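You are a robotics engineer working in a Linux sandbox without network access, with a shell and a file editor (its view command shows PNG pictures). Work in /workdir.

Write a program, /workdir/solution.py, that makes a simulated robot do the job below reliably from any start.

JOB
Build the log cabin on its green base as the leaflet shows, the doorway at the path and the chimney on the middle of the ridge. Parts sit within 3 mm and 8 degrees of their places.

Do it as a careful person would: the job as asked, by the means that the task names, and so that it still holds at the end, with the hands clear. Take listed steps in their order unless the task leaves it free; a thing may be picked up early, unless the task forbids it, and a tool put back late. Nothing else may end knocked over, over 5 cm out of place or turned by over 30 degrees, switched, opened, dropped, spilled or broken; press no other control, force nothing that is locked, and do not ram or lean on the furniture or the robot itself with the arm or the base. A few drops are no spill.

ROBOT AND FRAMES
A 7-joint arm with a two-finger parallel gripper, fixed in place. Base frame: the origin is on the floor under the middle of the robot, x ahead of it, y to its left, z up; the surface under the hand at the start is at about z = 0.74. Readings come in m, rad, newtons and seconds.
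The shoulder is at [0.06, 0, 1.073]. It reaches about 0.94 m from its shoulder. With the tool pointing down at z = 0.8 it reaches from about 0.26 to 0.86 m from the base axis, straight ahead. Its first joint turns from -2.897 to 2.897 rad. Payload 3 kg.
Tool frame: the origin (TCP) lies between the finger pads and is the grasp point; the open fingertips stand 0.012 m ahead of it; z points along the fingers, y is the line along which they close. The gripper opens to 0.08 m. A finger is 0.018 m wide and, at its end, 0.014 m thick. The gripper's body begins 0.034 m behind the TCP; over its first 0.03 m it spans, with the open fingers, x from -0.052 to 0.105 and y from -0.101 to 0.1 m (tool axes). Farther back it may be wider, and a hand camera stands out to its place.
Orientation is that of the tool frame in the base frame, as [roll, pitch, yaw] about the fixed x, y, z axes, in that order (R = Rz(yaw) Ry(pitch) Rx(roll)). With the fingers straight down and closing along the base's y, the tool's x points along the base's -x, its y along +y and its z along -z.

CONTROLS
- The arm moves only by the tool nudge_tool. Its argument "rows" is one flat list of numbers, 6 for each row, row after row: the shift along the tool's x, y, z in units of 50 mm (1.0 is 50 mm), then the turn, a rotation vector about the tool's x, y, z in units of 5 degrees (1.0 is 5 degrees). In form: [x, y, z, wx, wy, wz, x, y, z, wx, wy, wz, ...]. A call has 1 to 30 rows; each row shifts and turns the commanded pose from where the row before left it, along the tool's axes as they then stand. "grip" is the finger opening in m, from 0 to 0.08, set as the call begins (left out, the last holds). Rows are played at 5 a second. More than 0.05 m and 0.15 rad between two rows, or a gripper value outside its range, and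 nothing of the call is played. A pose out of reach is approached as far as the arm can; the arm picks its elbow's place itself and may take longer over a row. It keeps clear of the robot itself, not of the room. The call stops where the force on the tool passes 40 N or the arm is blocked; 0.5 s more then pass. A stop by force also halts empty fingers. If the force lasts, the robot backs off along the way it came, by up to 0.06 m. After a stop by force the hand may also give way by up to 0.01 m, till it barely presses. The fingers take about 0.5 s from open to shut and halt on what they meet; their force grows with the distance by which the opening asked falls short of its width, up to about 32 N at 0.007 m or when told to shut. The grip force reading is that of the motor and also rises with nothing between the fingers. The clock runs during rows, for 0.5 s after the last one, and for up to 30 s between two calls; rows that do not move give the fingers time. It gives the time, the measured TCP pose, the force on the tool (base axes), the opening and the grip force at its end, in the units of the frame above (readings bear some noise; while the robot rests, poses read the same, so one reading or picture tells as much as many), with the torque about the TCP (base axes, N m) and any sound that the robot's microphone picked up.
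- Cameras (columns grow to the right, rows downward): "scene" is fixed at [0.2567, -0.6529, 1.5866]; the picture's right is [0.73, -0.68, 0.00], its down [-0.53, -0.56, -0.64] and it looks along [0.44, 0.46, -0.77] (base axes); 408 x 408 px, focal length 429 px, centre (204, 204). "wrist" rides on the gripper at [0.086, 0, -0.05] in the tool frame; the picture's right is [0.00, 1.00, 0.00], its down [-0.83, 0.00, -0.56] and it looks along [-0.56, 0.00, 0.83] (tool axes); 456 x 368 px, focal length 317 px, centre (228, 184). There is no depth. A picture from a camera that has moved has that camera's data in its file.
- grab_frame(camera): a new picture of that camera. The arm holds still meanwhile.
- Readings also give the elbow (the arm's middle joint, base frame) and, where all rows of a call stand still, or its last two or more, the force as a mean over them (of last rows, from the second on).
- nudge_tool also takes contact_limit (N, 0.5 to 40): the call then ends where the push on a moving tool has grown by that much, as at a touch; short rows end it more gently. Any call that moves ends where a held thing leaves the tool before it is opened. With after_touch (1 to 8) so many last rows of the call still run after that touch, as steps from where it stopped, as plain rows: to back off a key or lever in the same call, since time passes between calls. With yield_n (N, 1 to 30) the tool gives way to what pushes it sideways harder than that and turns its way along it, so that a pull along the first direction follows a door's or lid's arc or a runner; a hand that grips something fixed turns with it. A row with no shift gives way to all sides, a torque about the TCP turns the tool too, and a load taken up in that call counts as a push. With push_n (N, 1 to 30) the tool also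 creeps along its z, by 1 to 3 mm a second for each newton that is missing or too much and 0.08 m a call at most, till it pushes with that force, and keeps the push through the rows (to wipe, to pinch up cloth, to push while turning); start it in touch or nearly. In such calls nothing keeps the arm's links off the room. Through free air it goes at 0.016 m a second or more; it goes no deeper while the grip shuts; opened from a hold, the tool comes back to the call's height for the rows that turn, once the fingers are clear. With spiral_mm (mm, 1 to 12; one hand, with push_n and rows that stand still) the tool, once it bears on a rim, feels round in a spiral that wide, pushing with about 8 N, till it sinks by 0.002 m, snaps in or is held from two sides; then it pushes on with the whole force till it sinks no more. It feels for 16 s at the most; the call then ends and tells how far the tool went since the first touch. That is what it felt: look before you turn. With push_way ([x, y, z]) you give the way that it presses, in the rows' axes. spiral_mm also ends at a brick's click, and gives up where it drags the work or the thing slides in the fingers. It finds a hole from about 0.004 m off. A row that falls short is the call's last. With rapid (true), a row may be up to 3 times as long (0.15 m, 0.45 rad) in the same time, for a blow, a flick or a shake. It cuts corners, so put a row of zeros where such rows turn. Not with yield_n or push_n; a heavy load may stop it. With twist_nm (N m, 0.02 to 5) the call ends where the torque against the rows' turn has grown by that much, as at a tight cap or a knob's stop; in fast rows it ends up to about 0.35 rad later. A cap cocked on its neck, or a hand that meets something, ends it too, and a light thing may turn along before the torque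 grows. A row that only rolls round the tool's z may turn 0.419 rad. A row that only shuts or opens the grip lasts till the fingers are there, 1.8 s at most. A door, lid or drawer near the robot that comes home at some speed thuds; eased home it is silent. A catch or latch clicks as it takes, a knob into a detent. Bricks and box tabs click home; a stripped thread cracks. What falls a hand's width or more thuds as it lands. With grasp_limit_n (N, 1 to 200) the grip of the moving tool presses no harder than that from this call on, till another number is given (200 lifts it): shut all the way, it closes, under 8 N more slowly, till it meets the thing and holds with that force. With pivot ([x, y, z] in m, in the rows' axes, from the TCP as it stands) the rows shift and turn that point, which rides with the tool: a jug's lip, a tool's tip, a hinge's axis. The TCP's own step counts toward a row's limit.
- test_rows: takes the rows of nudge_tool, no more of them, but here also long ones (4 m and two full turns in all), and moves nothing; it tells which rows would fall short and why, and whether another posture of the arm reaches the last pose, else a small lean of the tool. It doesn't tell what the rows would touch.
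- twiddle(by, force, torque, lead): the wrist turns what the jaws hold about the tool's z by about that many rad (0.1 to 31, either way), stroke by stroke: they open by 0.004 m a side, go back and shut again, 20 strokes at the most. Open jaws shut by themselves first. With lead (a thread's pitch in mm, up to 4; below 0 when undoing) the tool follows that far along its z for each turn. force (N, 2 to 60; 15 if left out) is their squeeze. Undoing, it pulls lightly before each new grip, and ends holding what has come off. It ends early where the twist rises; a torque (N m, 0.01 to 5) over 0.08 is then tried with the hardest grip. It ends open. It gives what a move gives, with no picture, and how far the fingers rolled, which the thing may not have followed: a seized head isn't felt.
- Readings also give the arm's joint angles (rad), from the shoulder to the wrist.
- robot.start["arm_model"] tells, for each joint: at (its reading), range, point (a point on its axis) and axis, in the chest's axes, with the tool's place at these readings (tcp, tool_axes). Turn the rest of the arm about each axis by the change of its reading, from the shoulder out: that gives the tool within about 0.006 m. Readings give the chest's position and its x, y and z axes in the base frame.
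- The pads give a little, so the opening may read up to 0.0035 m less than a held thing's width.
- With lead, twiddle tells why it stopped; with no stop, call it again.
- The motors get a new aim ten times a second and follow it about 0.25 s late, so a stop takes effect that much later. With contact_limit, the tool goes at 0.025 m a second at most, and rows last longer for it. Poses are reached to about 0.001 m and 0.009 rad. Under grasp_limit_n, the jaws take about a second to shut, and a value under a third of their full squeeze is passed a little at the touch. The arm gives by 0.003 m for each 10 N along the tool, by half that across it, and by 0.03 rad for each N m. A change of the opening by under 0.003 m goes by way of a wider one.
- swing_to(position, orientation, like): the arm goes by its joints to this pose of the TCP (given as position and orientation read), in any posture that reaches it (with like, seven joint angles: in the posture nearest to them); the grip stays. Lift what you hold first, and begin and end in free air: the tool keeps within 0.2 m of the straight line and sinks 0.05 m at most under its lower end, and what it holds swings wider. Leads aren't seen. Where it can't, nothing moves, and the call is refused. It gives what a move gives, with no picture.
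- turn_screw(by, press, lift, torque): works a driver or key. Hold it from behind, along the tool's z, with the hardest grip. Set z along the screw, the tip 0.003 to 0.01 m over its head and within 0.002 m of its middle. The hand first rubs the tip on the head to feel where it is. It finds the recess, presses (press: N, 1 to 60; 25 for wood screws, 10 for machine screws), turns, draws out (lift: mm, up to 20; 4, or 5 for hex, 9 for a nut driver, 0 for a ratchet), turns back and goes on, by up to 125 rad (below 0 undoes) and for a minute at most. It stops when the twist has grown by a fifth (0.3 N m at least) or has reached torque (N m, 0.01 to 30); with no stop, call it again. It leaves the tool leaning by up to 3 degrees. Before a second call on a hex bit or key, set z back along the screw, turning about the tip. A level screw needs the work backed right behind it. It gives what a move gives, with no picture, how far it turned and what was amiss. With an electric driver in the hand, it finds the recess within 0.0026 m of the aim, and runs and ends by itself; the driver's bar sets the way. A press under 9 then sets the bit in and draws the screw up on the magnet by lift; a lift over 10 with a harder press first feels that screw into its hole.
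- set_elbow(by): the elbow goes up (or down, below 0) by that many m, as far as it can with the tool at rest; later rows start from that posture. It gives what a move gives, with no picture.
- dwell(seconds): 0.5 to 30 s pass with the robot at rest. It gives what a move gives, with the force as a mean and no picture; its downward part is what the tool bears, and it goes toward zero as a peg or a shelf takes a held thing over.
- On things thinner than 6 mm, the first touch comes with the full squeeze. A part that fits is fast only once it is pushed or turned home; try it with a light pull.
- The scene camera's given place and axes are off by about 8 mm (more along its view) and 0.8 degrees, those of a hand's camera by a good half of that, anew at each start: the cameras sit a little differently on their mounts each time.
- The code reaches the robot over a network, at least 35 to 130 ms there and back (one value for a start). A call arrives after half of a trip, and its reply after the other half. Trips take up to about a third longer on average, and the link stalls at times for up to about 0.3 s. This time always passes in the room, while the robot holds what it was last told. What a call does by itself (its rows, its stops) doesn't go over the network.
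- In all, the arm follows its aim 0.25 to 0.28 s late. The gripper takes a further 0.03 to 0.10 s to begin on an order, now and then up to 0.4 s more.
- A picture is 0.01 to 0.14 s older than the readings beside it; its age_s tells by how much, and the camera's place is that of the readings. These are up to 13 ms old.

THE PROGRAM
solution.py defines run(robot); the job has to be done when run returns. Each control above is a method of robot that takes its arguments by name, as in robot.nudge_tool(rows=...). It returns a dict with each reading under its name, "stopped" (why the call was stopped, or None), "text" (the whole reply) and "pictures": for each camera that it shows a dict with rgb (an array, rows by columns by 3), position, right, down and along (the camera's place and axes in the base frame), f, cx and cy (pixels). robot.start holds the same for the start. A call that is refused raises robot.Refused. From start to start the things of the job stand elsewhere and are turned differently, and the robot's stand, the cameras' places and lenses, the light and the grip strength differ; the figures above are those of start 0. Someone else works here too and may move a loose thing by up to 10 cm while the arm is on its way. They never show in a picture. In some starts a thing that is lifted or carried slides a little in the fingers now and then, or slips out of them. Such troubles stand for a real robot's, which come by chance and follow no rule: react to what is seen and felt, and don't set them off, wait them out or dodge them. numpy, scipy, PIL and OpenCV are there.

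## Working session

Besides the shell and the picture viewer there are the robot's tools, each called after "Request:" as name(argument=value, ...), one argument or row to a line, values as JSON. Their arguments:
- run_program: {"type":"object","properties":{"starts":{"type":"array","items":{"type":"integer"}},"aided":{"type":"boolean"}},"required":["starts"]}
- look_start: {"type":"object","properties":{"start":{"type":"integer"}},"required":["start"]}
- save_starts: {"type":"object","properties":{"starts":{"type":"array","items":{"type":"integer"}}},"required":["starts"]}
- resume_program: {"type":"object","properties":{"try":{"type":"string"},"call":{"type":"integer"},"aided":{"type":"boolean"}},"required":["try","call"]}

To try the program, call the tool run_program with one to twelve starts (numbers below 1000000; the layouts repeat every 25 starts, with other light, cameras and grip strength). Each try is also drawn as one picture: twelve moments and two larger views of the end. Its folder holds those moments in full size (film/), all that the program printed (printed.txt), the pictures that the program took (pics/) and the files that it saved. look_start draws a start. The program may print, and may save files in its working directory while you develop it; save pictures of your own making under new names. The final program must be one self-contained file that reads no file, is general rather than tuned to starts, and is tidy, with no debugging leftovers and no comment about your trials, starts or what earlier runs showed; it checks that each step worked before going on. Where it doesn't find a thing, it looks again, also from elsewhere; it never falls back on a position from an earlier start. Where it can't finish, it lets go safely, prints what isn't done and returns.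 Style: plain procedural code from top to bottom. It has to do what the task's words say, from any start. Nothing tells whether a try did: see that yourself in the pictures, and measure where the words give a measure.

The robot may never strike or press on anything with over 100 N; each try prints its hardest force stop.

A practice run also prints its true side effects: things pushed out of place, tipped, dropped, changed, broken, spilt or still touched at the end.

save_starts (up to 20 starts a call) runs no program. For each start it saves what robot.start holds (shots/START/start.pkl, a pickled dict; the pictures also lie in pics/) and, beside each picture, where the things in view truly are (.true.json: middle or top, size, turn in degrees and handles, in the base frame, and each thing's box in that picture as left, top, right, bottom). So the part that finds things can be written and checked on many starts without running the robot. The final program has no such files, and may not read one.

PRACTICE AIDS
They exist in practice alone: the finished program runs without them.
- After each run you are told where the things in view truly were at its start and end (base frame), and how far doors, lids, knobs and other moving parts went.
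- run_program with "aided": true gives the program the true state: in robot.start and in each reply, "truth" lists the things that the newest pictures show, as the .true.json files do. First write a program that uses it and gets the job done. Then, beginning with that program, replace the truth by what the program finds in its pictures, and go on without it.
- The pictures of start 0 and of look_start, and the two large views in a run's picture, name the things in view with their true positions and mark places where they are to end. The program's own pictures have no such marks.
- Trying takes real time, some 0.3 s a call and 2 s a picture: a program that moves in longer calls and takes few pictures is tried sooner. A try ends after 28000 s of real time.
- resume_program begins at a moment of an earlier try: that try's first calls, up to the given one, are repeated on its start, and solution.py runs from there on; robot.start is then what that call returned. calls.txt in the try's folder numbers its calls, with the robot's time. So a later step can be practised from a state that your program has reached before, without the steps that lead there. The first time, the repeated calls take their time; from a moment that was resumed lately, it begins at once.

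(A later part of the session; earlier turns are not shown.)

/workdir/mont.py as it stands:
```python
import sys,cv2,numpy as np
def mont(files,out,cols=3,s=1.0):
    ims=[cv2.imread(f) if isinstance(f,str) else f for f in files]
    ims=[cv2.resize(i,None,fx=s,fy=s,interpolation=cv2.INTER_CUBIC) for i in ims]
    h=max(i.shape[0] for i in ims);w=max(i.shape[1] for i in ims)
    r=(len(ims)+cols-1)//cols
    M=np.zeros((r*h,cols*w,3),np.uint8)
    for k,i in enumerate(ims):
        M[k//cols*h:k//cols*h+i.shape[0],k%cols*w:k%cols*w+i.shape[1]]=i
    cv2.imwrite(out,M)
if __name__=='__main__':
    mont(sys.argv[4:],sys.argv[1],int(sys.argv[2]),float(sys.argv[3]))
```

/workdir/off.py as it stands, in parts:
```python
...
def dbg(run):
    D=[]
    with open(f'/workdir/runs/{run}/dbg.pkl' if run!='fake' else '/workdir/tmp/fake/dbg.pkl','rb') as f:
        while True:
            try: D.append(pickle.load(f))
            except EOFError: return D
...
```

```bash
cd /workdir && cat src/10_kit.py src/55_survey.py; sed -n '1,42p;58,90p' src/40_base.py
```

```text
"""Builds the toy log cabin on its green base, in the order of the leaflet.

Parts are found by fitting their outlines to pictures of the hand camera.
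Poses are 4 x 4 matrices. Shapes are given in mm, everything else in m and rad.
"""
from itertools import compress, product

import cv2
import numpy as np
from scipy.ndimage import distance_transform_edt
from scipy.optimize import linprog
from scipy.sparse.csgraph import dijkstra
from scipy.spatial import KDTree
from scipy.spatial.transform import Rotation

MM = 0.001
DEG = np.pi / 180


# ---------------------------------------------------------------- geometry

def shift(x=0.0, y=0.0, z=0.0):
    pose = np.eye(4)
    pose[:3, 3] = x, y, z
    return pose


def turn(x=0.0, y=0.0, z=0.0):
    pose = np.eye(4)
    pose[:3, :3] = cv2.Rodrigues(np.array([x, y, z], float))[0]
    return pose


def inverse(pose):
    back = np.eye(4)
    back[:3, :3] = pose[:3, :3].T
    back[:3, 3] = -pose[:3, 3] @ pose[:3, :3]
    return back


def apply(pose, points):
    return np.asarray(points) @ pose[:3, :3].T + pose[:3, 3]


def stepped(pose, step):
    """The pose after a shift and a turn (six numbers) in its own axes."""
    return pose @ shift(*step[:3]) @ turn(*step[3:])


def step_between(first, second):
    relative = inverse(first) @ second
    return np.r_[relative[:3, 3], Rotation.from_matrix(relative[:3, :3]).as_rotvec()]


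def gap_between(first, second):
    """Distance and angle between two poses."""
    step = step_between(first, second)
    return np.linalg.norm(step[:3]), np.linalg.norm(step[3:])


def heading(vector):
    return np.arctan2(vector[1], vector[0])


def wrap(angle, middle=0.0):
    return (angle - middle + np.pi) % (2 * np.pi) - np.pi + middle


def ramp(value, low, high):
    return np.clip((value - low) / (high - low), 0, 1)


def grid(*axes):
    return np.stack(np.meshgrid(*axes, indexing="ij"), -1).reshape(-1, len(axes))


def prism(polygon, axis, low, high, colour=None):
    """A convex solid: a polygon drawn out along one axis."""
    polygon = np.array(polygon, float)
    if cv2.contourArea(polygon.astype(np.float32), True) < 0:
        polygon = polygon[::-1]
    sides = np.roll(polygon, -1, 0) - polygon
    normals = np.insert(np.c_[sides[:, 1], -sides[:, 0]], axis, 0, 1)
    normals /= np.linalg.norm(normals, axis=1)[:, None]
    near, far = (np.insert(polygon, axis, end, 1) * MM for end in (low, high))
    along = np.eye(3)[axis]
    edges = []
    for i in range(len(polygon)):
        edges += [(near[i], far[i], normals[i - 1], normals[i]),
                  (near[i - 1], near[i], normals[i - 1], -along),
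                  (far[i - 1], far[i], normals[i - 1], along)]
    planes = np.vstack([np.c_[normals, (normals * near).sum(1)],
                        np.r_[-along, -low * MM], np.r_[along, high * MM]])
    return {"planes": planes, "edges": np.array(edges), "corners": np.vstack([near, far]),
            "colour": colour}


def box(x0, x1, y0, y1, z0, z1, colour=None):
    return prism([(y0, z0), (y1, z0), (y1, z1), (y0, z1)], 0, min(x0, x1), max(x0, x1), colour)


def outside(solid, points):
    """How far points lie outside a solid (below zero: inside)."""
    return (points @ solid["planes"][:, :3].T - solid["planes"][:, 3]).max(1)


def first_hit(solids, eye, points):
    """Where the rays from the eye meet the solids; 1 is at the points themselves."""
    first = np.full(len(points), np.inf)
    for solid in solids:
        normals, offsets = solid["planes"][:, :3], solid["planes"][:, 3]
        slope = normals @ (points - eye).T + 1e-15
        meet = (offsets - normals @ eye)[:, None] / slope
        enter = np.where(slope < 0, meet, 0).max(0)
        leave = np.where(slope > 0, meet, np.inf).min(0)
        first = np.where(enter < leave, np.minimum(first, enter), first)
    return first


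# ---------------------------------------------------------------- the kit

COURSE = 9.7        # rise from one layer of logs to the next
HALF_LONG = 71      # from the cabin's middle to an end wall
HALF_WIDE = 40      # from the cabin's middle to a side wall
LAWN = 24           # height of the base
BOARD = 8.8         # height of the boards that the parts are laid out on
APEX = 42.6         # height of a gable
EAVE = 58.4         # from a gable's middle to the lip that holds the roof
RIDGE = 101.9       # from the lawn to where the undersides of the roof meet
SLOPE = 30.4 * DEG


def rounded(half, bottom, top, radius):
    """Cross-section of a log."""
    centres = [(half - radius, top - radius), (radius - half, top - radius),
               (radius - half, bottom + radius), (half - radius, bottom + radius)]
    return np.array([(y + radius * np.cos(a), z + radius * np.sin(a))
                     for k, (y, z) in enumerate(centres)
                     for a in (k + np.linspace(0, 1, 4)) * np.pi / 2])


def log_solids(half, notches, y=0, sill=False):
    section = rounded(7.2, -9.55, 9.55, 2.8)
    if sill:
        section = np.vstack([section[:8], [(-7.2, 0), (7.2, 0)]])
    cuts = [0.5 - half] + [x + side for x in notches for side in (-8.5, 8.5)] + [half - 0.5]
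    thick = [prism(section + (y, 0), 0, a, b, "wood") for a, b in zip(cuts[::2], cuts[1::2])]
    return thick + [box(a, b, y - 7.2, y + 7.2, 0 if sill else -4.5, 4.5, "wood")
                    for a, b in zip(cuts[1::2], cuts[2::2])]


def gable_solids():
    def top(x):
        return x, APEX - abs(x) * np.tan(SLOPE)

    wing = [[(31.8, 4.7), (48.4, 4.7), top(48.4), top(31.8)],
            [(48.4, 0), (EAVE, 0), top(EAVE), top(48.4)],
            [(EAVE, 0), (65.8, 0), (65.8, 9.5), (60.4, 12.6), top(EAVE)]]
    polygons = [[(-31.8, 0), (31.8, 0), top(31.8), top(0), top(-31.8)]]
    polygons += [np.array(polygon) * (side, 1) for polygon in wing for side in (-1, 1)]
    return [prism(np.array(polygon) - (0, APEX / 2), 1, -7.1, 7.1, "red") for polygon in polygons]


def make_shape(solids, hull, flips):
    """Solids with points along their edges, a coarser hull, and the half turns that keep them alike."""
    samples, colours = [], []
    for solid in solids:
        for start, end, normal_a, normal_b in solid["edges"]:
            length = np.linalg.norm(end - start)
            count = int(np.clip(round(length / (2 * MM)), 1, 8 + length / (6 * MM)))
            points = start + (end - start) * (np.arange(count)[:, None] + 0.5) / count
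            for other in solids:
                if other is not solid:
                    points = points[outside(other, points) > (0.1 * MM if other["colour"] == solid["colour"] else -0.1 * MM)]
            samples += [(point, (end - start) / length, normal_a, normal_b) for point in points]
            colours += [solid["colour"]] * len(points)
    corners = np.vstack([solid["corners"] for solid in hull])
    return {"solids": solids, "hull": hull, "samples": np.array(samples),
            "colours": np.array(colours), "corners": corners,
            "radius": np.linalg.norm(corners, axis=1).max(),
            "alike": [np.eye(4)] + [turn(*np.pi * np.eye(3)[axis]) for axis in flips]}


def log_shape(half, notches):
    return make_shape(log_solids(half, notches), [box(-half, half, -7, 7, -9.5, 9.5)], (0, 1, 2))


# Each part has its origin in the middle, x along its length (the chimney: along its groove)
# and z up. The base has it on the lawn under the cabin's middle, with the path towards -x,
# the leaflet in the middle of its foot, with x pointing away from the reader, and the
# workbench that stands to the right of the table has it on the table's edge.
SHAPES = {
    "side log": log_shape(90, (-HALF_LONG, HALF_LONG)),
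    "end log": log_shape(59, (-HALF_WIDE, HALF_WIDE)),
    "door log": log_shape(21, (0,)),
    "gable": make_shape(
        gable_solids(),
        [prism([(-66, -21.3), (66, -21.3), (66, -10), (0, 21.3), (-66, -10)], 1, -7, 7)], (2,)),
    "roof panel": make_shape(
        [box(-101.7, 101.7, -32.3, 32.3, -5.5, -1.5, "green"),
         prism(rounded(6.4, -1.5, 11.6, 2.9), 0, -94.6, 94.6, "wood"),
         box(50, 61, -17.5, 17.5, -11.5, -5.5, "wood"),
         box(-61, -50, -17.5, 17.5, -11.5, -5.5, "wood")],
        [box(-102, 102, -32.5, 32.5, -5.5, -1.5), box(-95, 95, -6.5, 6.5, -1.5, 11.5),
         box(50, 61, -17.5, 17.5, -11.5, -5.5), box(-61, -50, -17.5, 17.5, -11.5, -5.5)], (2,)),
    "chimney": make_shape(
        [box(-13.4, 13.4, -15.1, 15.1, 16.7, 21.5, "grey")]
        + [prism([(0, -13.4), (y, -21.5), (y, 16.7), (0, 16.7)], 0, -11.9, 11.9, "grey")
           for y in (-13.9, 13.9)],
        [box(-13.5, 13.5, -15.2, 15.2, 16.7, 21.5), box(-12, 12, -14, 14, -21.5, 16.7)], (2,)),
    "base": make_shape(
        [box(-149, 119.2, -84.2, 84.2, -LAWN, 0, "lawn"), box(-148.5, -79, -17, 17, -1, 0.2, "path")]
        + log_solids(90, (-HALF_LONG, HALF_LONG), -HALF_WIDE, sill=True)
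        + log_solids(90, (-HALF_LONG, HALF_LONG), HALF_WIDE, sill=True),
        [box(-150, 120, -85, 85, -LAWN, 0), box(-90, 90, -47, -33, 0, 9.5),
         box(-90, 90, 33, 47, 0, 9.5)], ()),
    "leaflet": make_shape(
        [prism([(0, 0), (2, 0), (150, 259), (148, 260)], 1, -210, 210, "paper")],
        [prism([(0, 0), (190, 0), (152, 260), (148, 260)], 1, -210, 210)], ()),
    "site": make_shape([], [box(-92, 92, -62, 62, 0, 150)], ()),
    "workbench": make_shape([], [box(-900, 400, -600, -2, -20, 136), box(-900, 400, -600, -50, 0, 700)], ()),
}

# The ways in which a part may lie, the upright one first.
UPRIGHT, ON_SIDE, ON_END, OVERTURNED = np.eye(4), turn(x=np.pi / 2), turn(y=np.pi / 2), turn(x=np.pi)
LIES = {
    "side log": [UPRIGHT, ON_SIDE],
    "end log": [UPRIGHT, ON_SIDE],
    "door log": [UPRIGHT, ON_SIDE, ON_END],
    "gable": [turn(x=angle * DEG) for angle in (0, 35, -35, 60, -60, 90, -90)],
    "roof panel": [turn(x=angle * DEG) for angle in (0, 145, -145, 180)],
    "chimney": [UPRIGHT, OVERTURNED, turn(x=88 * DEG), turn(y=88 * DEG)],
}


def make_thing(kind, pose):
    return {"kind": kind, "shape": SHAPES[kind], "pose": pose, "doubted": False, "shifted": False}


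def others(things, ignore):
    return [thing for thing in things if thing is not ignore]


def hulls(things):
    return [(thing["shape"]["hull"], thing["pose"]) for thing in things]


def building_steps():
    """The leaflet's steps: each part with its pose on the base."""
    def across(x, y, z):
        return shift(x * MM, y * MM, z * MM) @ turn(z=np.pi / 2)

    steps = []
    for layer in (1, 3, 5):
        z = layer * COURSE
        if layer < 5:
            steps += [("door log", across(-HALF_LONG, y, z)) for y in (-HALF_WIDE, HALF_WIDE)]
        else:
            steps += [("end log", across(-HALF_LONG, 0, z))]
        steps += [("end log", across(HALF_LONG, 0, z))]
        steps += [("side log", shift(0, y * MM, (z + COURSE) * MM)) for y in (-HALF_WIDE, HALF_WIDE)]
    steps += [("gable", across(x, 0, 6 * COURSE + APEX / 2)) for x in (HALF_LONG, -HALF_LONG)]
    ridge = shift(z=RIDGE * MM)
    down_slope = EAVE / np.cos(SLOPE) - 32.3
    steps += [("roof panel", ridge @ turn(x=-side * SLOPE) @ shift(0, side * down_slope * MM, 5.5 * MM))
              for side in (1, -1)]
    return steps + [("chimney", ridge @ shift(z=(4 / np.cos(SLOPE) + 13.4) * MM))]


STEPS = building_steps()
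def gone(world, part, views):
    """Whether the views show that the loose part is no longer where it was."""
    hiders = hulls(neighbours(world, part["shape"], part["pose"][:3, 3], part))
    points = apply(part["pose"], part["shape"]["samples"][::9, 0])
    showing = [view for view in views if in_sight(view, points, hiders).mean() > 0.7]
    if not showing:
        return False
    score, pose = best_fit(world, part["kind"], [part["pose"]], showing, (4, 2), part)
    log("   gone", part["kind"], part["pose"][:3, 3] / MM, round(score, 2), quiet=score > 0.4 and gap_between(part["pose"], pose)[0] < 3 * MM)
    return score < 0.4 or gap_between(part["pose"], pose)[0] > 3 * MM


def find_parts(world, views):
    """Brings the loose parts up to date. Missing ones are sought on the table, where they were last, and on the cabin."""
    world["hunch"] = 0, None
    lost = [part for part in world["loose"] if part["doubted"] or gone(world, part, views)]
    for part in lost:
        forget(world, part)
    lost += [make_thing(kind, world["base"]["pose"] @ place) for kind, place in STEPS[len(world["built"]):][:1]]
    for height in [10 * MM] + [place[2, 3] + 17 * MM for _, place in STEPS[:len(world["built"])][-1:]]:
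        plan = make_plan(world, views, height, [world["workbench"]])
        for kind in ("roof panel", "gable", "side log", "end log", "door log"):
            if missing(world, kind):
                find_coloured(world, views, plan, kind)
        if missing(world, "chimney"):
            find_chimney(world, views, plan)
        for part in lost:
            if missing(world, part["kind"]):
                guesses = [part["pose"], shift(z=4.5 * MM) @ part["pose"]]
                note_part(world, part["kind"], *best_fit(world, part["kind"], guesses, views, (8, 5, 3, 2)))
        if all_found(world):
            return


def forget(world, part):
    for pile in ("loose", "built"):
        world[pile] = others(world[pile], part)


def all_found(world):
    return not any(missing(world, kind) for kind in LIES)


def survey(world, yaw, distance):
    """Pictures of the whole table."""
    room = world["room"]
    places = ((-0.1, 0.14), (-0.1, 0.38), (-0.24, 0.28), (-0.4, 0.38), (-0.4, 0.14), (-0.4, -0.14),
              (-0.4, -0.42), (-0.24, -0.34), (-0.1, -0.42), (-0.1, -0.14))
    return [look(world, apply(room, (x, y, 0)), distance, heading(room[:3, 0]) + yaw, 14 * DEG) for x, y in places]


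def look_around(world, place, distance):
    """Takes stock of the parts round the place, from more sides as long as any is missing."""
    place = np.r_[place[:2], world["table"]]
    views = []
    for yaw, farther in ((0, 1), (80, 1.07), (160, 1.2), (-70, 1.33)):
        views.append(look(world, place, distance * farther, heading(place) + yaw * DEG, 16 * DEG))
        debug(world, "search", views[-1])
        if len(views) > 1:
            find_parts(world, views)
            if all_found(world):
                return


def search_table(world, yaw, distance):
    """If parts are missing, looks over the whole table, and closely at what came nearest to being one."""
    if not all_found(world):
        find_parts(world, survey(world, yaw * DEG, distance))
    if not all_found(world) and world["hunch"][0] > 0.42:
        look_around(world, world["hunch"][1], 0.2)


def search(world, place):
    """Takes stock of the parts round the place, and looks farther afield as long as any is missing."""
    look_around(world, place, 0.3)
    search_table(world, 70, 0.3)
    search_table(world, -20, 0.34)
# ---------------------------------------------------------------- the base and the leaflet

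def spot_base(view, height):
    """The two rough poses of the base that fit its lawn in the view, the one with the path in place first."""
    lawn = cv2.morphologyEx((view["maps"]["lawn"] > 0.5).astype(np.uint8), cv2.MORPH_OPEN, np.ones((3, 3)))
    contours = cv2.findContours(lawn, cv2.RETR_EXTERNAL, cv2.CHAIN_APPROX_NONE)[0]
    for contour in sorted(contours, key=cv2.contourArea, reverse=True)[:3]:
        points = unproject(view, contour[:, 0].astype(float), height)
        (x, y), sides, angle = cv2.minAreaRect((points[:, :2] / MM).astype(np.float32))
        if 235 < max(sides) < 330 and 140 < min(sides) < 225:
            yaw = angle * DEG + (np.pi / 2 if sides[1] > sides[0] else 0)
            poses = [shift(x * MM, y * MM, height) @ turn(z=yaw + flip) @ shift(15 * MM) for flip in (0, np.pi)]
            path = grid(np.arange(-135, -90, 5), (-8, 0, 8), (0,)) * MM
            return sorted(poses, key=lambda pose: pick_pixels(lawn, project(view, apply(pose, path))[None]).mean())
    return []


def move_base(world, pose):
    """Notes a new pose of the base, with all that stands on it."""
    change = pose @ inverse(world["base"]["pose"])
    for thing in [world["base"]] + world["built"]:
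        thing["pose"] = change @ thing["pose"]


def fit_base(world, views, reaches):
    move_base(world, fit(SHAPES["base"], world["base"]["pose"], views, reaches,
                         leeway(30, 30, 0.001, 0.0001, 0.0001, 10), hulls(world["built"] + world["loose"])))


def base_misfit(world, view, hiders=()):
    """The share of the well-lit lawn in the view that is not where the base's noted pose puts it."""
    lawn = SHAPES["base"]["hull"][:1], world["base"]["pose"]
    rest = SHAPES["base"]["solids"][1:], world["base"]["pose"]
    free = unexplained(view, view["fingers"] + list(hiders) + hulls([world["leaflet"]] + world["loose"]))
    covered = (unexplained(view, [lawn]) == 1) | (unexplained(view, [rest] + hulls(world["built"])) == 0)
    lit = view["light"] > np.percentile(view["light"], 80) - 0.7
    on, off = (cv2.erode(mask.astype(np.uint8) & free, np.ones((13, 13))) & lit for mask in (~covered, covered))
    lacking, stray = (cv2.morphologyEx(mask & (view["maps"][colour] > 0.5), cv2.MORPH_OPEN, np.ones((5, 5)))
                      for mask, colour in ((on, "bare"), (off, "lawn")))
    return (lacking.sum() + stray.sum()) / (on.sum() + stray.sum() + 1000)


def fit_leaflet(world, views):
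    """Finds the leaflet's pose as the one whose rim has bright paper inside it: first its foot, then its sides."""
    up, left = np.array([0.495, 0, 0.869]) * MM, np.array([0, MM, 0])
    rim = [(y * left, up) for y in range(-200, 201, 25)]
    rim += [(rise * up + side * 210 * left, -side * left) for rise, side in product(range(10, 160, 20), (-1, 1))]
    x, y, z = np.transpose([point + depth * inward for depth in (2, 4, -2, -6) for point, inward in rim])
    for ahead, aside, most_yaw, scale in ((150, 0, 12, 1), (12, 180, 4, 1), (24, 60, 8, 0.2)):
        pose = world["leaflet"]["pose"]
        steps = scale * grid(np.arange(-ahead, ahead + 1, 3) * MM, np.arange(-aside, aside + 1, 3) * MM,
                             np.arange(-most_yaw, most_yaw + 1) * DEG)
        cos, sin = np.cos(steps[:, 2:]), np.sin(steps[:, 2:])
        points = np.stack([steps[:, :1] + cos * x - sin * y, steps[:, 1:2] + sin * x + cos * y, 0 * cos + z], -1)
        points = apply(pose, points.reshape(-1, 3))
        scores = -np.linalg.norm(steps, axis=1)
        for view in views:
            light = np.log(view["smooth"].min(2) + 10)
            free = np.pad(unexplained(view, view["fingers"] + hulls([world["base"]]))[1:-1, 1:-1], 1)
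            pixels = project(view, points).reshape(len(steps), -1, 2)
            shade, seen = (pick_pixels(image, pixels).reshape(len(steps), -1, len(rim)) for image in (light, free))
            inner, outer = shade[:, :2].mean(1), shade[:, 2:].max(1)
            marks = ramp(inner - outer, 0.02, 0.2) * ramp(inner - np.percentile(light, 99), -0.9, -0.35)
            scores += ((marks - (0.35 if aside else 0)) * seen.min(1)).sum(1)
        best = steps[np.argmax(scores)]
        world["leaflet"]["pose"] = pose @ shift(*best[:2]) @ turn(z=best[2])
```

```bash
cd /workdir && ./lg.sh 049_start190 | cut -c1-260 | sed -n 1,22p; ./lg.sh 049_start193 | grep blocked | cut -c1-260
```

```text
cal [0. 0. 0. 0. 0. 0. 0.82 0.84 0.79 0.81 0.84 0.72] 0 survey
found 19 mount [-1.2 0.4 3.8 0.1 0.5 -0.2] [552.1 -22.4 764.9]
1d t122 (527,118): c5=81 c6=56 h7=76 S3.5 R0.8 k8=77
2e t155 (598,-229): c9=74 c10=70 h11=63 S3.6 R-0.0 k12=76
3s t187 (598,262): c13=79 c14=85 h15=68 S3.6 R3.6 R3.6 R3.7 h16=56 S-0.7 k17=74
4s t238 (553,262): c18=0 blocked [1.4 0.9 -51.6 0.2 -0.1 -0.1] [-0.1, -0.5, 1.1] ?19 ?20 seen side log [498.1 190. 759.9] 0.74
6d t321 (678,174)*: c29=50 blocked [-0.4 0.8 -48.9 -0.1 0.3 -0.2] [0.5, 0.4, 0.2] ?30 ?31 seen door log [677.9 174.2 760.4] 0.77
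6d t338 (677,174)*: c32=51 c33=35 c34=73 aside h35=18 h36=28 S-0.0 ?37 ?38 seen door log [364.9 321.6 751.6] 0.73
6d t381 (364,321): c39=19 blocked [-0.8 0.1 -48.9 0.2 0. -0.] [-0.6, 0.2, -0.3] ?40 ?41 seen door log [364.6 321.8 752.7] 0.78
6d t396 (364,321): c42=25 blocked [-0.2 0.6 -49.5 -0.1 -0. -0.1] [0.2, 0.0, 0.0] ?43 ?44 seen door log [364.6 321.7 751.9] 0.76
6d t415 (364,321): c45=31 blocked [-0.4 1.8 -50.6 0.1 0.1 -0.1] [0.5, 0.1, -0.2] ?46 ?47 seen door log [364.5 321.6 752.3] 0.77
6d t430 (364,321): c48=47 c49=36 c50=36 blocked [-0.3 -0.3 -50.2 -0.1 -0. 0.] [0.0, 0.0, -0.9] ?51 ?52 seen door log [364.6 321.6 752.2] 0.7
6d t451 (364,321): c53=54 c54=9 c55=38 blocked [0.3 -0.8 -48.9 -0.4 0.3 0.1] [0.4, -0.9, -0.1] ?56 ?57 seen door log [364.7 321.7 751.8] 0.7
6d t478 (364,321): unwound [-0.6 -0.4 0.5 2.3 0.2 1.2 -0.2] c58=56 c59=47 c60=51 h61=43 S3.9 R-0.1 k62=62
7e t542 (553,-229): c63=78 c64=63 c65=76 h66=65 S3.9 R1.0 k67=70 k68=65
9s t633 (643,262): c73=80 c74=83 SHORT [-0.2 0.3 0.3 2.2 -0.2 0.6 -0.5] [603.5 65.3 881.] stopped in row 13: the held thing left t DROPPED 652.5 [603.7 68.4 903.9] 0.0001 ?75 ?76 seen side log [566.3 126.4 766.9] 0.72 k77=66 k78=64
9s t672 (465,242): c79=77 c80=57 c81=74 h82=57 S0.1 k83=72
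10e t720 (643,-229): c84=72 c85=74 h86=64 S2.5 R-0.4 k87=71
11e t755 (471,-158): c88=73 c89=36 c90=76 h91=51 S2.5 R2.2 k92=65
12s t800 (796,302): c93=78 c94=69 c95=72 h96=66 S0.7 k97=70
13s t844 (566,126) up-0.1,1.0*: c98=74 c99=50(12/0) c100=75 aside h101=81(2/0) h102=76 S0.2 ?103 ?104 seen side log [604.1 243.4 840.] 0.73
13s t895 (604,243) up1.0,-0.0*: c105=82 c106=71 aside h107=82 h108=76(3/5) S5.0 ?109 ?110 seen side log [604.4 247. 759.8] 0.78
6d t322 (286,416): c30=60 blocked [-0.9 -1.2 -49.4 0.2 0.2 -0.1] [-0.1, 0.2, 0.5] ?31 ?32 seen door log [286.1 416.4 751.7] 0.79
13s t629 (186,487): c66=0 blocked [0.5 -0.1 -49.1 0.2 0. 0.1] [-0.3, -0.4, -0.1] ?67 ?68 seen side log [162.4 438.4 750.5] 0.85
```

```bash
cd /workdir && python3 sv.py 3 1.3 049_start190:39,42,45,54,58,35,33,89,6; cat src/30_see.py
```

```text
# ---------------------------------------------------------------- pictures

def chroma(rgb):
    """Red over green, green over blue and brightness, all as logarithms."""
    logs = cv2.GaussianBlur(np.log(rgb.astype(np.float32) + 4), (0, 0), 0.8)
    return logs[..., 0] - logs[..., 1], logs[..., 1] - logs[..., 2], logs.mean(2)


def colour_cast(pictures):
    """The tint of the grey things in these pictures."""
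    red, yellow, light = np.hstack([np.reshape(chroma(rgb), (3, -1))[:, ::7] for rgb in pictures])
    tints = np.c_[red, yellow][(light > 3.8) & (light < 5.3)]
    cast = np.array([0.0, 0.06])
    for radius in (0.2, 0.12, 0.06):
        near = tints[np.linalg.norm(tints - cast, axis=1) < radius]
        if len(near):
            cast = np.median(near, axis=0)
    return cast


def colour_maps(rgb, cast):
    """For each colour of the kit, how well each pixel matches it (0 to 1)."""
    red, yellow, light = chroma(rgb)
    vivid = np.interp(light, (2.3, 2.9, 3.5, 4.0, 4.6, 5.05, 5.4), (0.6, 0.85, 1.1, 1.05, 0.9, 0.66, 0.42))
    faded = np.interp(light, (5.0, 5.55), (1, 0.3))
    red, yellow = (red - cast[0] * faded) / vivid, (yellow - cast[1] * faded) / vivid
    hue = np.arctan2(yellow, red) / DEG
    strength = np.hypot(red, yellow)
    lawn = ramp(strength, 0.25, 0.42) * ramp(hue, 92, 101) * ramp(hue, 128, 120)
    grey = ramp(strength, 0.24, 0.14)
    dark = ramp(light, 3.45, 2.75)
    maps = {"wood": ramp(red + 0.13 * dark, 0.33, 0.5) * np.maximum(ramp(hue, 20, 30) * ramp(red, 0.95, 0.8), ramp(light, 3.4, 3.1)),
            "red": ramp(red, 0.45, 0.8) * ramp(hue, 32, 24),
            "green": ramp(-red, 0.25, 0.5) * ramp(abs(hue), 118, 128),
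            "board": ramp(red, 0.1, 0.16) * ramp(red, 0.4, 0.32) * ramp(yellow, 0.42, 0.34),
            "bare": ramp(red - 0.25 * ramp(yellow, 0.3, 0.5), -0.06, -0.02) * ramp(light, 2.9, 3.1) * ramp(light, 5.44, 5.4),
            "lawn": lawn, "path": 1 - lawn, "grey": grey, "paper": grey}
    return {name: image.astype(np.float16) for name, image in maps.items()}


def make_view(picture, cast):
    camera = shift(*picture["position"])
    axes = np.c_[picture["right"], picture["down"], picture["along"]]
    camera[:3, :3] = Rotation.from_matrix(axes).as_matrix()
    rgb = np.asarray(picture["rgb"])
    smooth = cv2.GaussianBlur(rgb.astype(np.float32), (0, 0), 0.6)
    light = np.log(smooth.mean(2) + 15)
    return {"rgb": rgb, "smooth": smooth, "light": light, "maps": colour_maps(rgb, cast),
            "slopes": np.dstack([cv2.Sobel(light, -1, 1, 0), cv2.Sobel(light, -1, 0, 1)]) / 8,
            "nominal": camera, "camera": camera, "f": picture["f"],
            "centre": np.array([picture["cx"], picture["cy"]]) - 0.5, "fingers": []}


def snap(world):
    """A picture of the hand camera, with the camera's true place."""
    view = make_view(world["robot"].grab_frame(camera="wrist")["pictures"]["wrist"], world["cast"])
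    view["camera"] = view["nominal"] @ world["mount"]
    view["tool"] = world["tool"]
    view["fingers"] = [(finger_solids(world["reading"]["gripper_width"]), world["tool"])]
    return view


def project(view, points):
    local = apply(inverse(view["camera"]), points)
    return local[:, :2] / np.maximum(local[:, 2:], MM) * view["f"] + view["centre"]


def unproject(view, pixels, height):
    """The points at this height that the pixels show."""
    rays = np.c_[(pixels - view["centre"]) / view["f"], np.ones(len(pixels))] @ view["camera"][:3, :3].T
    eye = view["camera"][:3, 3]
    return eye + rays * (height - eye[2]) / np.minimum(rays[:, 2:], -0.01)


def pick_pixels(image, pixels):
    """Image values at a table (rows by columns by 2) of pixels."""
    return cv2.remap(np.float32(image), np.float32(pixels), None, cv2.INTER_LINEAR, borderMode=cv2.BORDER_REPLICATE)


def in_sight(view, points, hiders=()):
    """Which points are in the picture and not behind the fingers or the hiders (solids, pose)."""
    pixels = project(view, points)
    seen = (pixels > 3).all(1) & (pixels < np.array(view["rgb"].shape[1::-1]) - 4).all(1)
    for solids, pose in view["fingers"] + list(hiders):
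        back = inverse(pose)
        seen[seen] = first_hit(solids, apply(back, view["camera"][:3, 3]), apply(back, points[seen])) > 0.997
    return seen


def unexplained(view, hiders):
    """A mask of the pixels that show none of the hiders."""
    mask = np.ones(view["rgb"].shape[:2], np.uint8)
    for solids, pose in hiders:
        for solid in solids:
            pixels = np.clip(project(view, apply(pose, solid["corners"])), -30000, 30000)
            cv2.fillConvexPoly(mask, cv2.convexHull(np.round(pixels).astype(np.int32)), 0)
    return cv2.erode(mask, np.ones((5, 5)))


def viewpoint(world, target, distance, yaw, tilt):
    """The free tool pose nearest to one from which the camera looks at the target as asked."""
    lens = world["lens"]
    slant = np.arccos(lens[2, 2])
    choices = grid(np.arange(-180, 180, 15) * DEG, np.arange(4, 62, 6) * DEG, (1, 1.25, 1.6, 2.2))
    costs = abs(choices[:, 0]) / (30 * DEG) + abs(choices[:, 1] - tilt) / (15 * DEG) + 4 * choices[:, 2]
    for swing, lean, farther in choices[np.argsort(costs)]:
        pose = turn(z=yaw + swing) @ turn(y=slant - lean) @ DOWN
        pose = shift(*target - apply(pose @ lens, (0, 0, distance * farther))) @ pose
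        if reachable(world, pose) and clearance(world, apply(pose, hand_points(world, WIDE_OPEN))) > 25 * MM:
            return pose
    return None


def look(world, target, distance, yaw, tilt):
    """A picture of the target, looking along yaw and tilted from straight down."""
    pose = viewpoint(world, target, distance, yaw, tilt)
    if pose is not None:
        travel(world, pose, grip=WIDE_OPEN)
    return snap(world)


# ---------------------------------------------------------------- fitting outlines

def outline(shape, pose, view, hiders=()):
    """The shape's edge samples that the view shows: indices, pixels, normals, and which are on its rim."""
    points, tangents, normals_a, normals_b = shape["samples"].transpose(1, 0, 2)
    eye = apply(inverse(pose), view["camera"][:3, 3])
    facing_a, facing_b = (((eye - points) * normals).sum(1) > 0 for normals in (normals_a, normals_b))
    crease = facing_a & facing_b & ((normals_a * normals_b).sum(1) < 0.6)
    outward = normals_a + normals_b
    index = np.nonzero((facing_a != facing_b) | crease)[0]
    index = index[first_hit(shape["solids"], eye, points[index] + 0.1 * MM * outward[index]) > 0.995]
    index = index[in_sight(view, apply(pose, points[index]), hiders)]
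    pixels = project(view, apply(pose, points[index]))
    along = project(view, apply(pose, points[index] + 0.1 * MM * tangents[index])) - pixels
    away = project(view, apply(pose, points[index] + 0.1 * MM * outward[index])) - pixels
    normals = along[:, ::-1] * (1, -1) / (np.linalg.norm(along, axis=1)[:, None] + 1e-12)
    normals *= np.where((normals * away).sum(1) < 0, -1, 1)[:, None]
    sideways = normals @ (inverse(pose) @ view["camera"])[:3, :2].T
    beyond = points[index] + sideways * np.linalg.norm(points[index] - eye, axis=1)[:, None] * 1.2 / view["f"]
    rim = np.zeros(len(index), bool)
    for colour in set(shape["colours"][index]):
        own = shape["colours"][index] == colour
        rim[own] = np.isinf(first_hit([s for s in shape["solids"] if s["colour"] == colour], eye, beyond[own]))
    return index, pixels, normals, rim


def find_edges(shape, pose, view, reach, hiders=()):
    """For each sample of the outline, the likeliest edge within reach (in pixels; close up, in half millimetres)."""
    index, pixels, normals, rim = outline(shape, pose, view, hiders)
    if reach > 4:
        index, pixels, normals, rim = index[rim], pixels[rim], normals[rim], rim[rim]
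    if len(index) == 0:
        return None
    distances = np.linalg.norm(apply(pose, shape["samples"][index, 0]) - view["camera"][:3, 3], axis=1)
    strides = normals * np.maximum(0.5 * MM * view["f"] / distances, 1)[:, None]
    offsets = np.arange(-reach - 2.5, reach + 2.6, 0.5)
    lines = pixels[:, None] + strides[:, None] * offsets[:, None]
    beside = strides[:, None, ::-1] * (1, -1)
    shade = sum(pick_pixels(view["smooth"], lines + k * beside) for k in (-1, 0, 1)) / 3
    match = np.zeros(lines.shape[:2])
    for colour in set(shape["colours"][index]):
        own = shape["colours"][index] == colour
        match[own] = pick_pixels(view["maps"][colour], lines[own])
    jump = np.linalg.norm(shade[:, 5:-3] - shade[:, 3:-5], axis=2)
    before, here, after = jump[:, :-2], jump[:, 1:-1], jump[:, 2:]
    contrast = here / (shade[:, 5:-5].mean(2) + 25)
    inside = np.maximum(match[:, 2:-8], match[:, :-10])
    beyond = np.minimum(match[:, 8:-2], match[:, 10:]) * np.where(shape["colours"][index] == "grey", 0.6, 1)[:, None]
    leaving = np.clip(inside - beyond, 0, 1) * rim[:, None]
    trust = ramp(contrast, 0.015, 0.08) * (0.05 + 0.25 * inside + leaving) * ((here >= before) & (here > after))
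    offsets = offsets[5:-5]
    best = np.arange(len(index)), np.argmax(trust * np.sqrt(here) * np.exp(-(offsets / reach) ** 2), 1)
    bend = np.minimum(before - 2 * here + after, -1e-6)[best]
    found = offsets[best[1]] + np.clip(0.25 * (before - after)[best] / bend, -0.25, 0.25)
    return {"points": shape["samples"][index, 0], "pixels": pixels + strides * found[:, None],
            "normals": normals, "trust": np.minimum(trust[best], 1), "offsets": found, "rim": rim,
            "inside": inside[:, len(offsets) // 2], "contrast": contrast[best], "index": index}


def edge_errors(edges, pose, view):
    """Pixel errors of the edges, and their slopes for steps of the thing and of the camera."""
    relative = inverse(view["camera"]) @ pose
    local = apply(relative, edges["points"])
    flat = local[:, :2] / local[:, 2:]
    errors = ((flat * view["f"] + view["centre"] - edges["pixels"]) * edges["normals"]).sum(1)
    pull = np.c_[edges["normals"], -(flat * edges["normals"]).sum(1)] * view["f"] / local[:, 2:]
    own = pull @ relative[:3, :3]
    return errors, np.c_[own, np.cross(edges["points"], own)], -np.c_[pull, np.cross(local, pull)]


def leeway(x, y, z, about_x, about_y, about_z, axes=np.eye(4)):
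    """Stiffness that holds a fit near its guess, given the play (mm, degrees) along these axes."""
    both = np.kron(np.eye(2), axes[:3, :3])
    return both @ np.diag(np.r_[np.array([x, y, z]) * MM, np.array([about_x, about_y, about_z]) * DEG] ** -2.0) @ both.T


def fit(shape, guess, views, reaches, stiffness, hiders=()):
    """The pose near the guess that lays the shape's outline on the edges in the views."""
    pose = guess
    for reach in reaches:
        found = [(find_edges(shape, pose, view, reach, hiders), view) for view in views]
        for _ in range(3):
            matrix, vector = stiffness.copy(), stiffness @ step_between(guess, pose)
            for edges, view in found:
                if edges:
                    errors, slopes, _ = edge_errors(edges, pose, view)
                    weights = edges["trust"] / (1 + (errors / (0.3 * reach)) ** 2) / reach ** 2
                    matrix += slopes.T @ (slopes * weights[:, None])
                    vector += slopes.T @ (errors * weights)
            pose = stepped(pose, -np.linalg.solve(matrix, vector))
    return pose


def scan(shape, pose, views, steps, hiders=()):
    """The score and the pose of that shift which lays the shape's outline along the most edges."""
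    marks = [np.zeros((len(steps), 20))]
    for view in views:
        index, _, normals, _ = outline(shape, pose, view, hiders)
        if len(index):
            points = apply(pose, shape["samples"][index, 0]) + steps[:, None]
            slope = pick_pixels(view["slopes"], project(view, points.reshape(-1, 3)).reshape(len(steps), -1, 2))
            across, along = (abs((slope * way).sum(2)) for way in (normals, normals[:, ::-1] * (1, -1)))
            marks.append(np.sqrt(ramp(across - 1.5 * along, 0.005, 0.12)))
    scores = np.hstack(marks).mean(1) - 2 * np.linalg.norm(steps, axis=1) ** 2
    return scores.max(), shift(*steps[np.argmax(scores)]) @ pose


def fit_closely(shape, guess, views, reaches, stiffness, hiders=()):
    """A fit that also sorts out the closely spaced edges across the part. Gives its score and pose."""
    pose = fit(shape, guess, views, reaches, stiffness, hiders)
    shifted = scan(shape, pose, views, np.outer(np.linspace(-6, 6, 41) * MM, pose[:3, 0]), hiders)[1]
    poses = [pose, fit(shape, shifted, views, (4, 3, 2), stiffness, hiders)]
    scores = [agreement(shape, pose, views, hiders) for pose in poses]
    return max(scores), poses[np.argmax(scores - np.array([0, 0.02]))]


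def fit_mount(world, views, reaches):
    """Fits the base's pose and the camera's seat on the hand to the views, both at once."""
    base = world["base"]
    for reach in reaches:
        found = [(find_edges(SHAPES["base"], base["pose"], view, reach), view) for view in views]
        for _ in range(4):
            level = shift(*base["pose"][:3, 3]) @ turn(z=heading(base["pose"][:3, 0]))
            matrix = np.zeros((12, 12))
            matrix[:6, :6], matrix[6:, 6:] = leeway(50, 50, 50, 0.01, 0.01, 20), leeway(2, 2, 2, 0.3, 0.3, 0.3)
            vector = matrix @ np.r_[step_between(level, base["pose"]), step_between(np.eye(4), world["mount"])]
            for edges, view in found:
                if edges:
                    errors, *slopes = edge_errors(edges, base["pose"], view)
                    slopes = np.hstack(slopes)
                    weights = edges["trust"] / (1 + (errors / (0.25 * reach)) ** 2)
                    matrix += slopes.T @ (slopes * weights[:, None])
                    vector += slopes.T @ (errors * weights)
            step = -np.linalg.solve(matrix, vector)
            base["pose"], world["mount"] = stepped(base["pose"], step[:6]), stepped(world["mount"], step[6:])
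            for view in views:
                view["camera"] = view["nominal"] @ world["mount"]


def agreement(shape, pose, views, hiders=()):
    """How well (0 to 1) the shape fits: its rim has to bound its colour, its outline to lie on edges along each axis."""
    bounding, sharp = np.full((2, 2, 6), [[0], [1e-6]])
    for view in views:
        edges = find_edges(shape, pose, view, 2, hiders)
        if edges:
            sides = edges["normals"] @ (inverse(pose) @ view["camera"])[:3, :2].T
            shares = np.maximum(np.c_[sides, -sides], 0) ** 4
            close = np.exp(-(edges["offsets"] / 1.3) ** 2)
            bounding += [ramp(edges["trust"], 0.1, 0.6) * close * edges["rim"], edges["rim"]] @ shares
            sharp += [ramp(edges["contrast"], 0.03, 0.1) * np.sqrt(close), np.ones(len(close))] @ shares
    counts = np.sqrt(bounding[1])
    by_colour = (bounding[0] / bounding[1]) @ counts / max(counts.sum(), 8)
    marks, weights = sharp[:, :3] + sharp[:, 3:]
    by_edges = np.min((marks + 0.7) / (weights + 1))
    return min(by_colour, np.sqrt(by_colour * by_edges))
```

View /workdir/tmp/a.png

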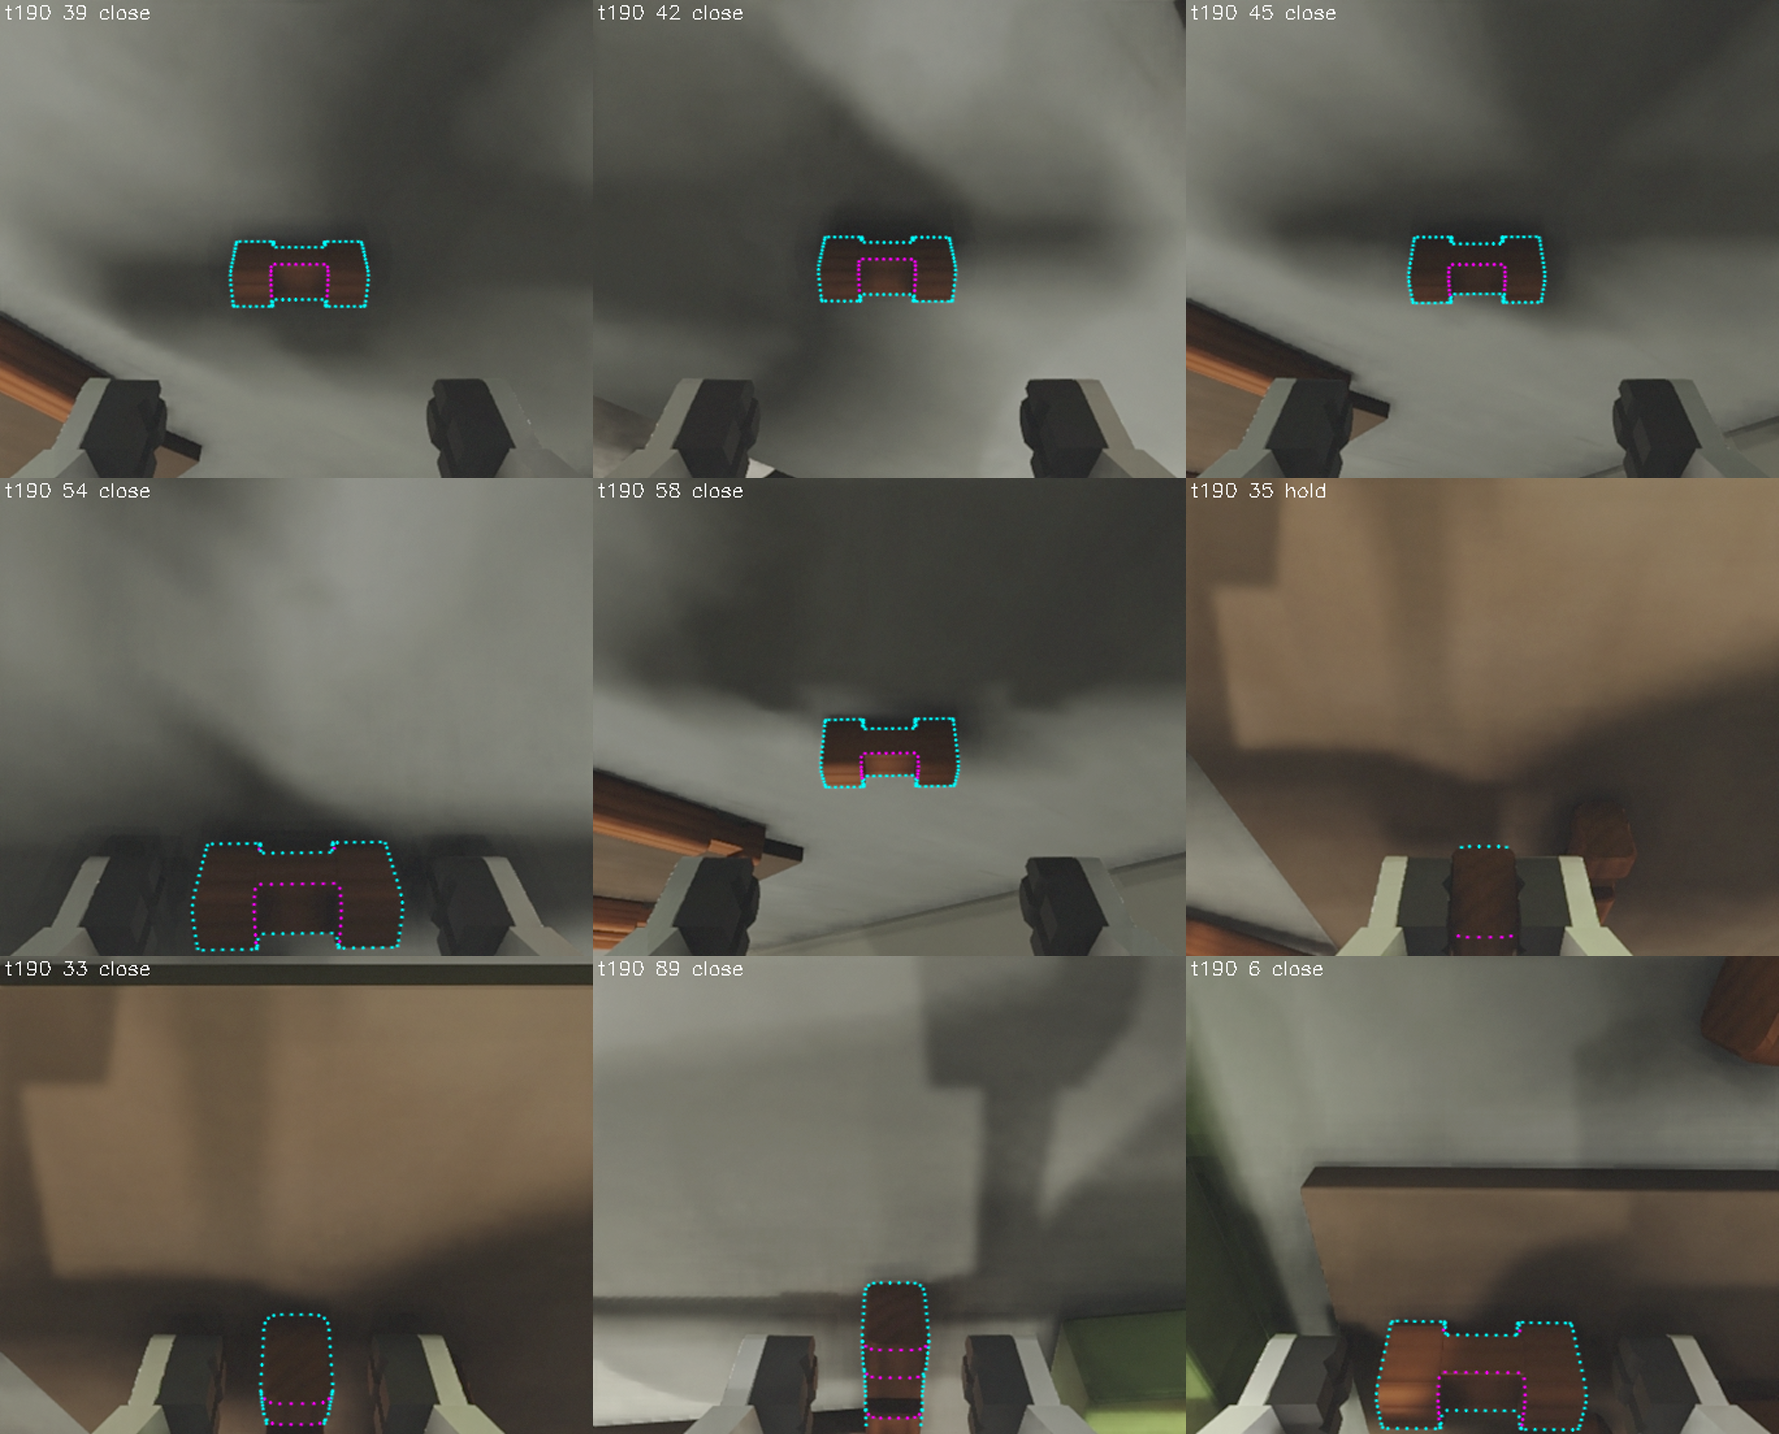

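```bash
cd /workdir && cat x_dbg.py | head -60; cat sv.py off.py | head -70
```

```text
import pickle,builtins,traceback,re
U=np.repeat([MM,DEG],3)
np.set_printoptions(precision=2,suppress=True,linewidth=200)
DBG=[]
def log(*a,quiet=False):
    s=' '.join(str(np.round(x,1) if isinstance(x,np.ndarray) and abs(x).max()>1 else x) for x in a)
    s=re.sub(r'(?<=\S) +',' ',s).replace('[ ','[').replace(' ]',']')
    with open('log.txt','a') as f: builtins.print(('~' if quiet else '')+s,file=f)
def slim(v): return v and ([slim(x) for x in v] if isinstance(v,list) else {k:v[k] for k in ('rgb','nominal','camera','f','centre','tool','fingers')})
def lite(t): return {k:t[k] for k in t if k!='shape'}
def debug(w,tag,view,kind=None,pose=None,ref=None,score=0,first=None,quiet=False):
    if tag=='finish':
        b=w['base']['pose'];away=heading(w['leaflet']['pose'][:3,0])
        vs=[look(w,apply(b,(0,0,.07)),.24,away+yaw*DEG,52*DEG) for yaw in (110,40,-60)]
        out=[]
        for k,(kind,place) in list(enumerate(STEPS))[:len(w['built'])][-7:]:
            sc,p=best_fit(w,kind,[b@place],vs,(8,5,3,2),w['built'][k]);e=step_between(b@place,p)/U
            out.append('%s %.2f %s %.1f'%(kind[:4],sc,e[:3].round(1),np.linalg.norm(e[3:])))
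        log('END',w['reading']['clock'],' | '.join(out))
        for v in vs: debug(w,'end',v)
        return
    log('  ',len(DBG),tag,*([] if ref is None else [(step_between(ref,pose)/U).round(1),round(score,2)]),*([pose[:3,3]/MM] if tag=='FOLLOW' else []),quiet=quiet or tag=='end')
    if quiet: return
    DBG.append(0)
    with open('dbg.pkl','ab') as f: pickle.dump(dict(tag=tag,view=slim(view),first=slim(first),part=kind and dict(kind=kind,pose=pose),ref=ref,score=score,hold=w['hold'],cast=w['cast'],mount=w['mount'],base=w['base']['pose'],leaflet=w['leaflet']['pose'],workbench=w['workbench']['pose'],built=[lite(t) for t in w['built']],loose=[lite(t) for t in w['loose']],boards=w['boards'] if len(DBG)==1 else None,clock=w['reading']['clock'],shoulder=w['shoulder'],lens=w['lens'],table=w['table']),f)
_run=run
def run(robot):
    try: _run(robot)
    except Exception as e:
        log(traceback.format_exc());builtins.print('CRASH',repr(e)[:200])
# sv.py cols scale run:i,j,k run:i ...
import sys
from off import *
ims=[]
for a in sys.argv[3:]:
    r,idx=a.split(':');D=dbg(r)
    ims+=[show(D[int(i)],1,r[-4:]+' '+i) for i in idx.split(',')]
mont(ims,'/workdir/tmp/a.png',int(sys.argv[1]),float(sys.argv[2]))
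import pickle,json,time,glob
from core import *
from mont import mont
np.set_printoptions(precision=2,suppress=True,linewidth=170)
U=np.repeat([MM,DEG],3)
class Rb: pass
def bright(rgb,g=0.65): return (255*(rgb[:,:,::-1]/255.)**g).astype(np.uint8)
def fat(v,cast):
    v=dict(v);v['smooth']=cv2.GaussianBlur(v['rgb'].astype(np.float32),(0,0),0.6);v['maps']=colour_maps(v['rgb'],cast)
    v['light']=l=np.log(v['smooth'].mean(2)+15);v['slopes']=np.dstack([cv2.Sobel(l,-1,1,0),cv2.Sobel(l,-1,0,1)])/8;return v
def load(s,run='011'):
    d=pickle.load(open(f'runs/{run}_start{s}/data.pkl','rb'))
    r=Rb();r.start=d['start'];w=new_world(r);w['mount']=d['mount'];w['base']['pose']=d['base'];w['table']=d['base'][2,3]-.024
    return w,[fat(v,w['cast']) for v in d['cal']],[fat(v,w['cast']) for v in d['sur']]
def draw(v,things,s=2,hiders=()):
    im=cv2.resize(bright(v['rgb']),None,fx=s,fy=s,interpolation=cv2.INTER_CUBIC)
    for t in things:
        idx,px,n,rim=outline(t.get('shape') or SHAPES[t['kind']],t['pose'],v,hiders)
        for u,r in zip(px,rim): cv2.circle(im,tuple(np.round(((u+.5)*s-.5)*8).astype(int)),5,(255,255,0) if r else (255,0,255),-1,cv2.LINE_AA,3)
    return im
def truth(s):
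    T={}
    for c in('scene','wrist'):
        for x in json.load(open(f'shots/{s%25}/pics/000_{c}.true.json'))['things']: T[tuple(x['centre'])]=x
    return list(T.values())
STARTS=[2,4,5,7,8,15,16,19,21,24]
def dbg(run):
    D=[]
    with open(f'/workdir/runs/{run}/dbg.pkl' if run!='fake' else '/workdir/tmp/fake/dbg.pkl','rb') as f:
        while True:
            try: D.append(pickle.load(f))
            except EOFError: return D
def full(t): return dict({'doubted':False,**t},shape=t.get('shape') or SHAPES[t['kind']])
def show(d,s=1,label=''):
    im=draw(d['view'],[d['part']] if d['part'] and d['tag']!='end' else [],s);cv2.putText(im,f"{label} {d['tag']}",(3,14),0,.5,(255,255,255),1);return im
def world_of(D,i):
    d=D[i];return dict(room=d['workbench']@shift(y=.58),cast=d['cast'],mount=d['mount'],base=make_thing('base',d['base']),leaflet=make_thing('leaflet',d['leaflet']),built=[full(t) for t in d['built']],loose=[full(t) for t in d['loose']],boards=D[0]['boards'],shoulder=d['shoulder'],lens=d['lens'],table=d['table'],tool=None,aim=None,workbench=make_thing('workbench',d.get('workbench')),held=None,hold=d.get('hold'),failed=[],doubt=None,hunch=(0,None))
```

```bash
cd /workdir && cat > tmp/blk.py <<'E'
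import sys;sys.path.insert(0,'/workdir')
from off import *
import os
rows=[]
for r in sorted(os.listdir('runs')):
    if r[:3] in('038','039','042','046','048','049') and os.path.exists(f'runs/{r}/dbg.pkl'):
        D=dbg(r)
        C=[d for d in D if d['tag']=='close' and 'log' in d['part']['kind']]
        K=[d for d in D if d['tag']=='check']
        sv=D[0]['view']
        lo=lambda v:np.percentile(cv2.GaussianBlur(v['rgb'].astype(np.float32),(0,0),1).min(2),0.3)
        sc=[d['score'] for d in C]
        rows.append((np.min([lo(v) for v in sv]),r,np.median([lo(v) for v in sv]),np.median([lo(d['view']) for d in C]),np.median([lo(d['view']) for d in K]),np.median([d['view']['rgb'].mean() for d in C]),np.percentile(sc,10),np.median(sc)))
for x in sorted(rows)[::3]+sorted(rows)[-8:]: print('%.0f %s surv %.0f close %.0f check %.0f mean %.0f  p10 %.2f med %.2f'%x)
E
python3 tmp/blk.py
```

```text
Traceback (most recent call last):
  File "/workdir/tmp/blk.py", line 13, in <module>
    rows.append((np.min([lo(v) for v in sv]),r,np.median([lo(v) for v in sv]),np.median([lo(d['view']) for d in C]),np.median([lo(d['view']) for d in K]),np.median([d['view']['rgb'].mean() for d in C]),np.percentile(sc,10),np.median(sc)))
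                         ~~^^^
  File "/workdir/tmp/blk.py", line 11, in <lambda>
    lo=lambda v:np.percentile(cv2.GaussianBlur(v['rgb'].astype(np.float32),(0,0),1).min(2),0.3)
                                               ~^^^^^^^
TypeError: string indices must be integers, not 'str'
```

```bash
cd /workdir && sed -i "s/sv=D\[0\]\['view'\]/sv=next(d['view'] for d in D if d['tag']=='survey')/" tmp/blk.py && python3 tmp/blk.py
```

```text
Traceback (most recent call last):
  File "/workdir/tmp/blk.py", line 10, in <module>
    sv=next(d['view'] for d in D if d['tag']=='survey')
StopIteration
```

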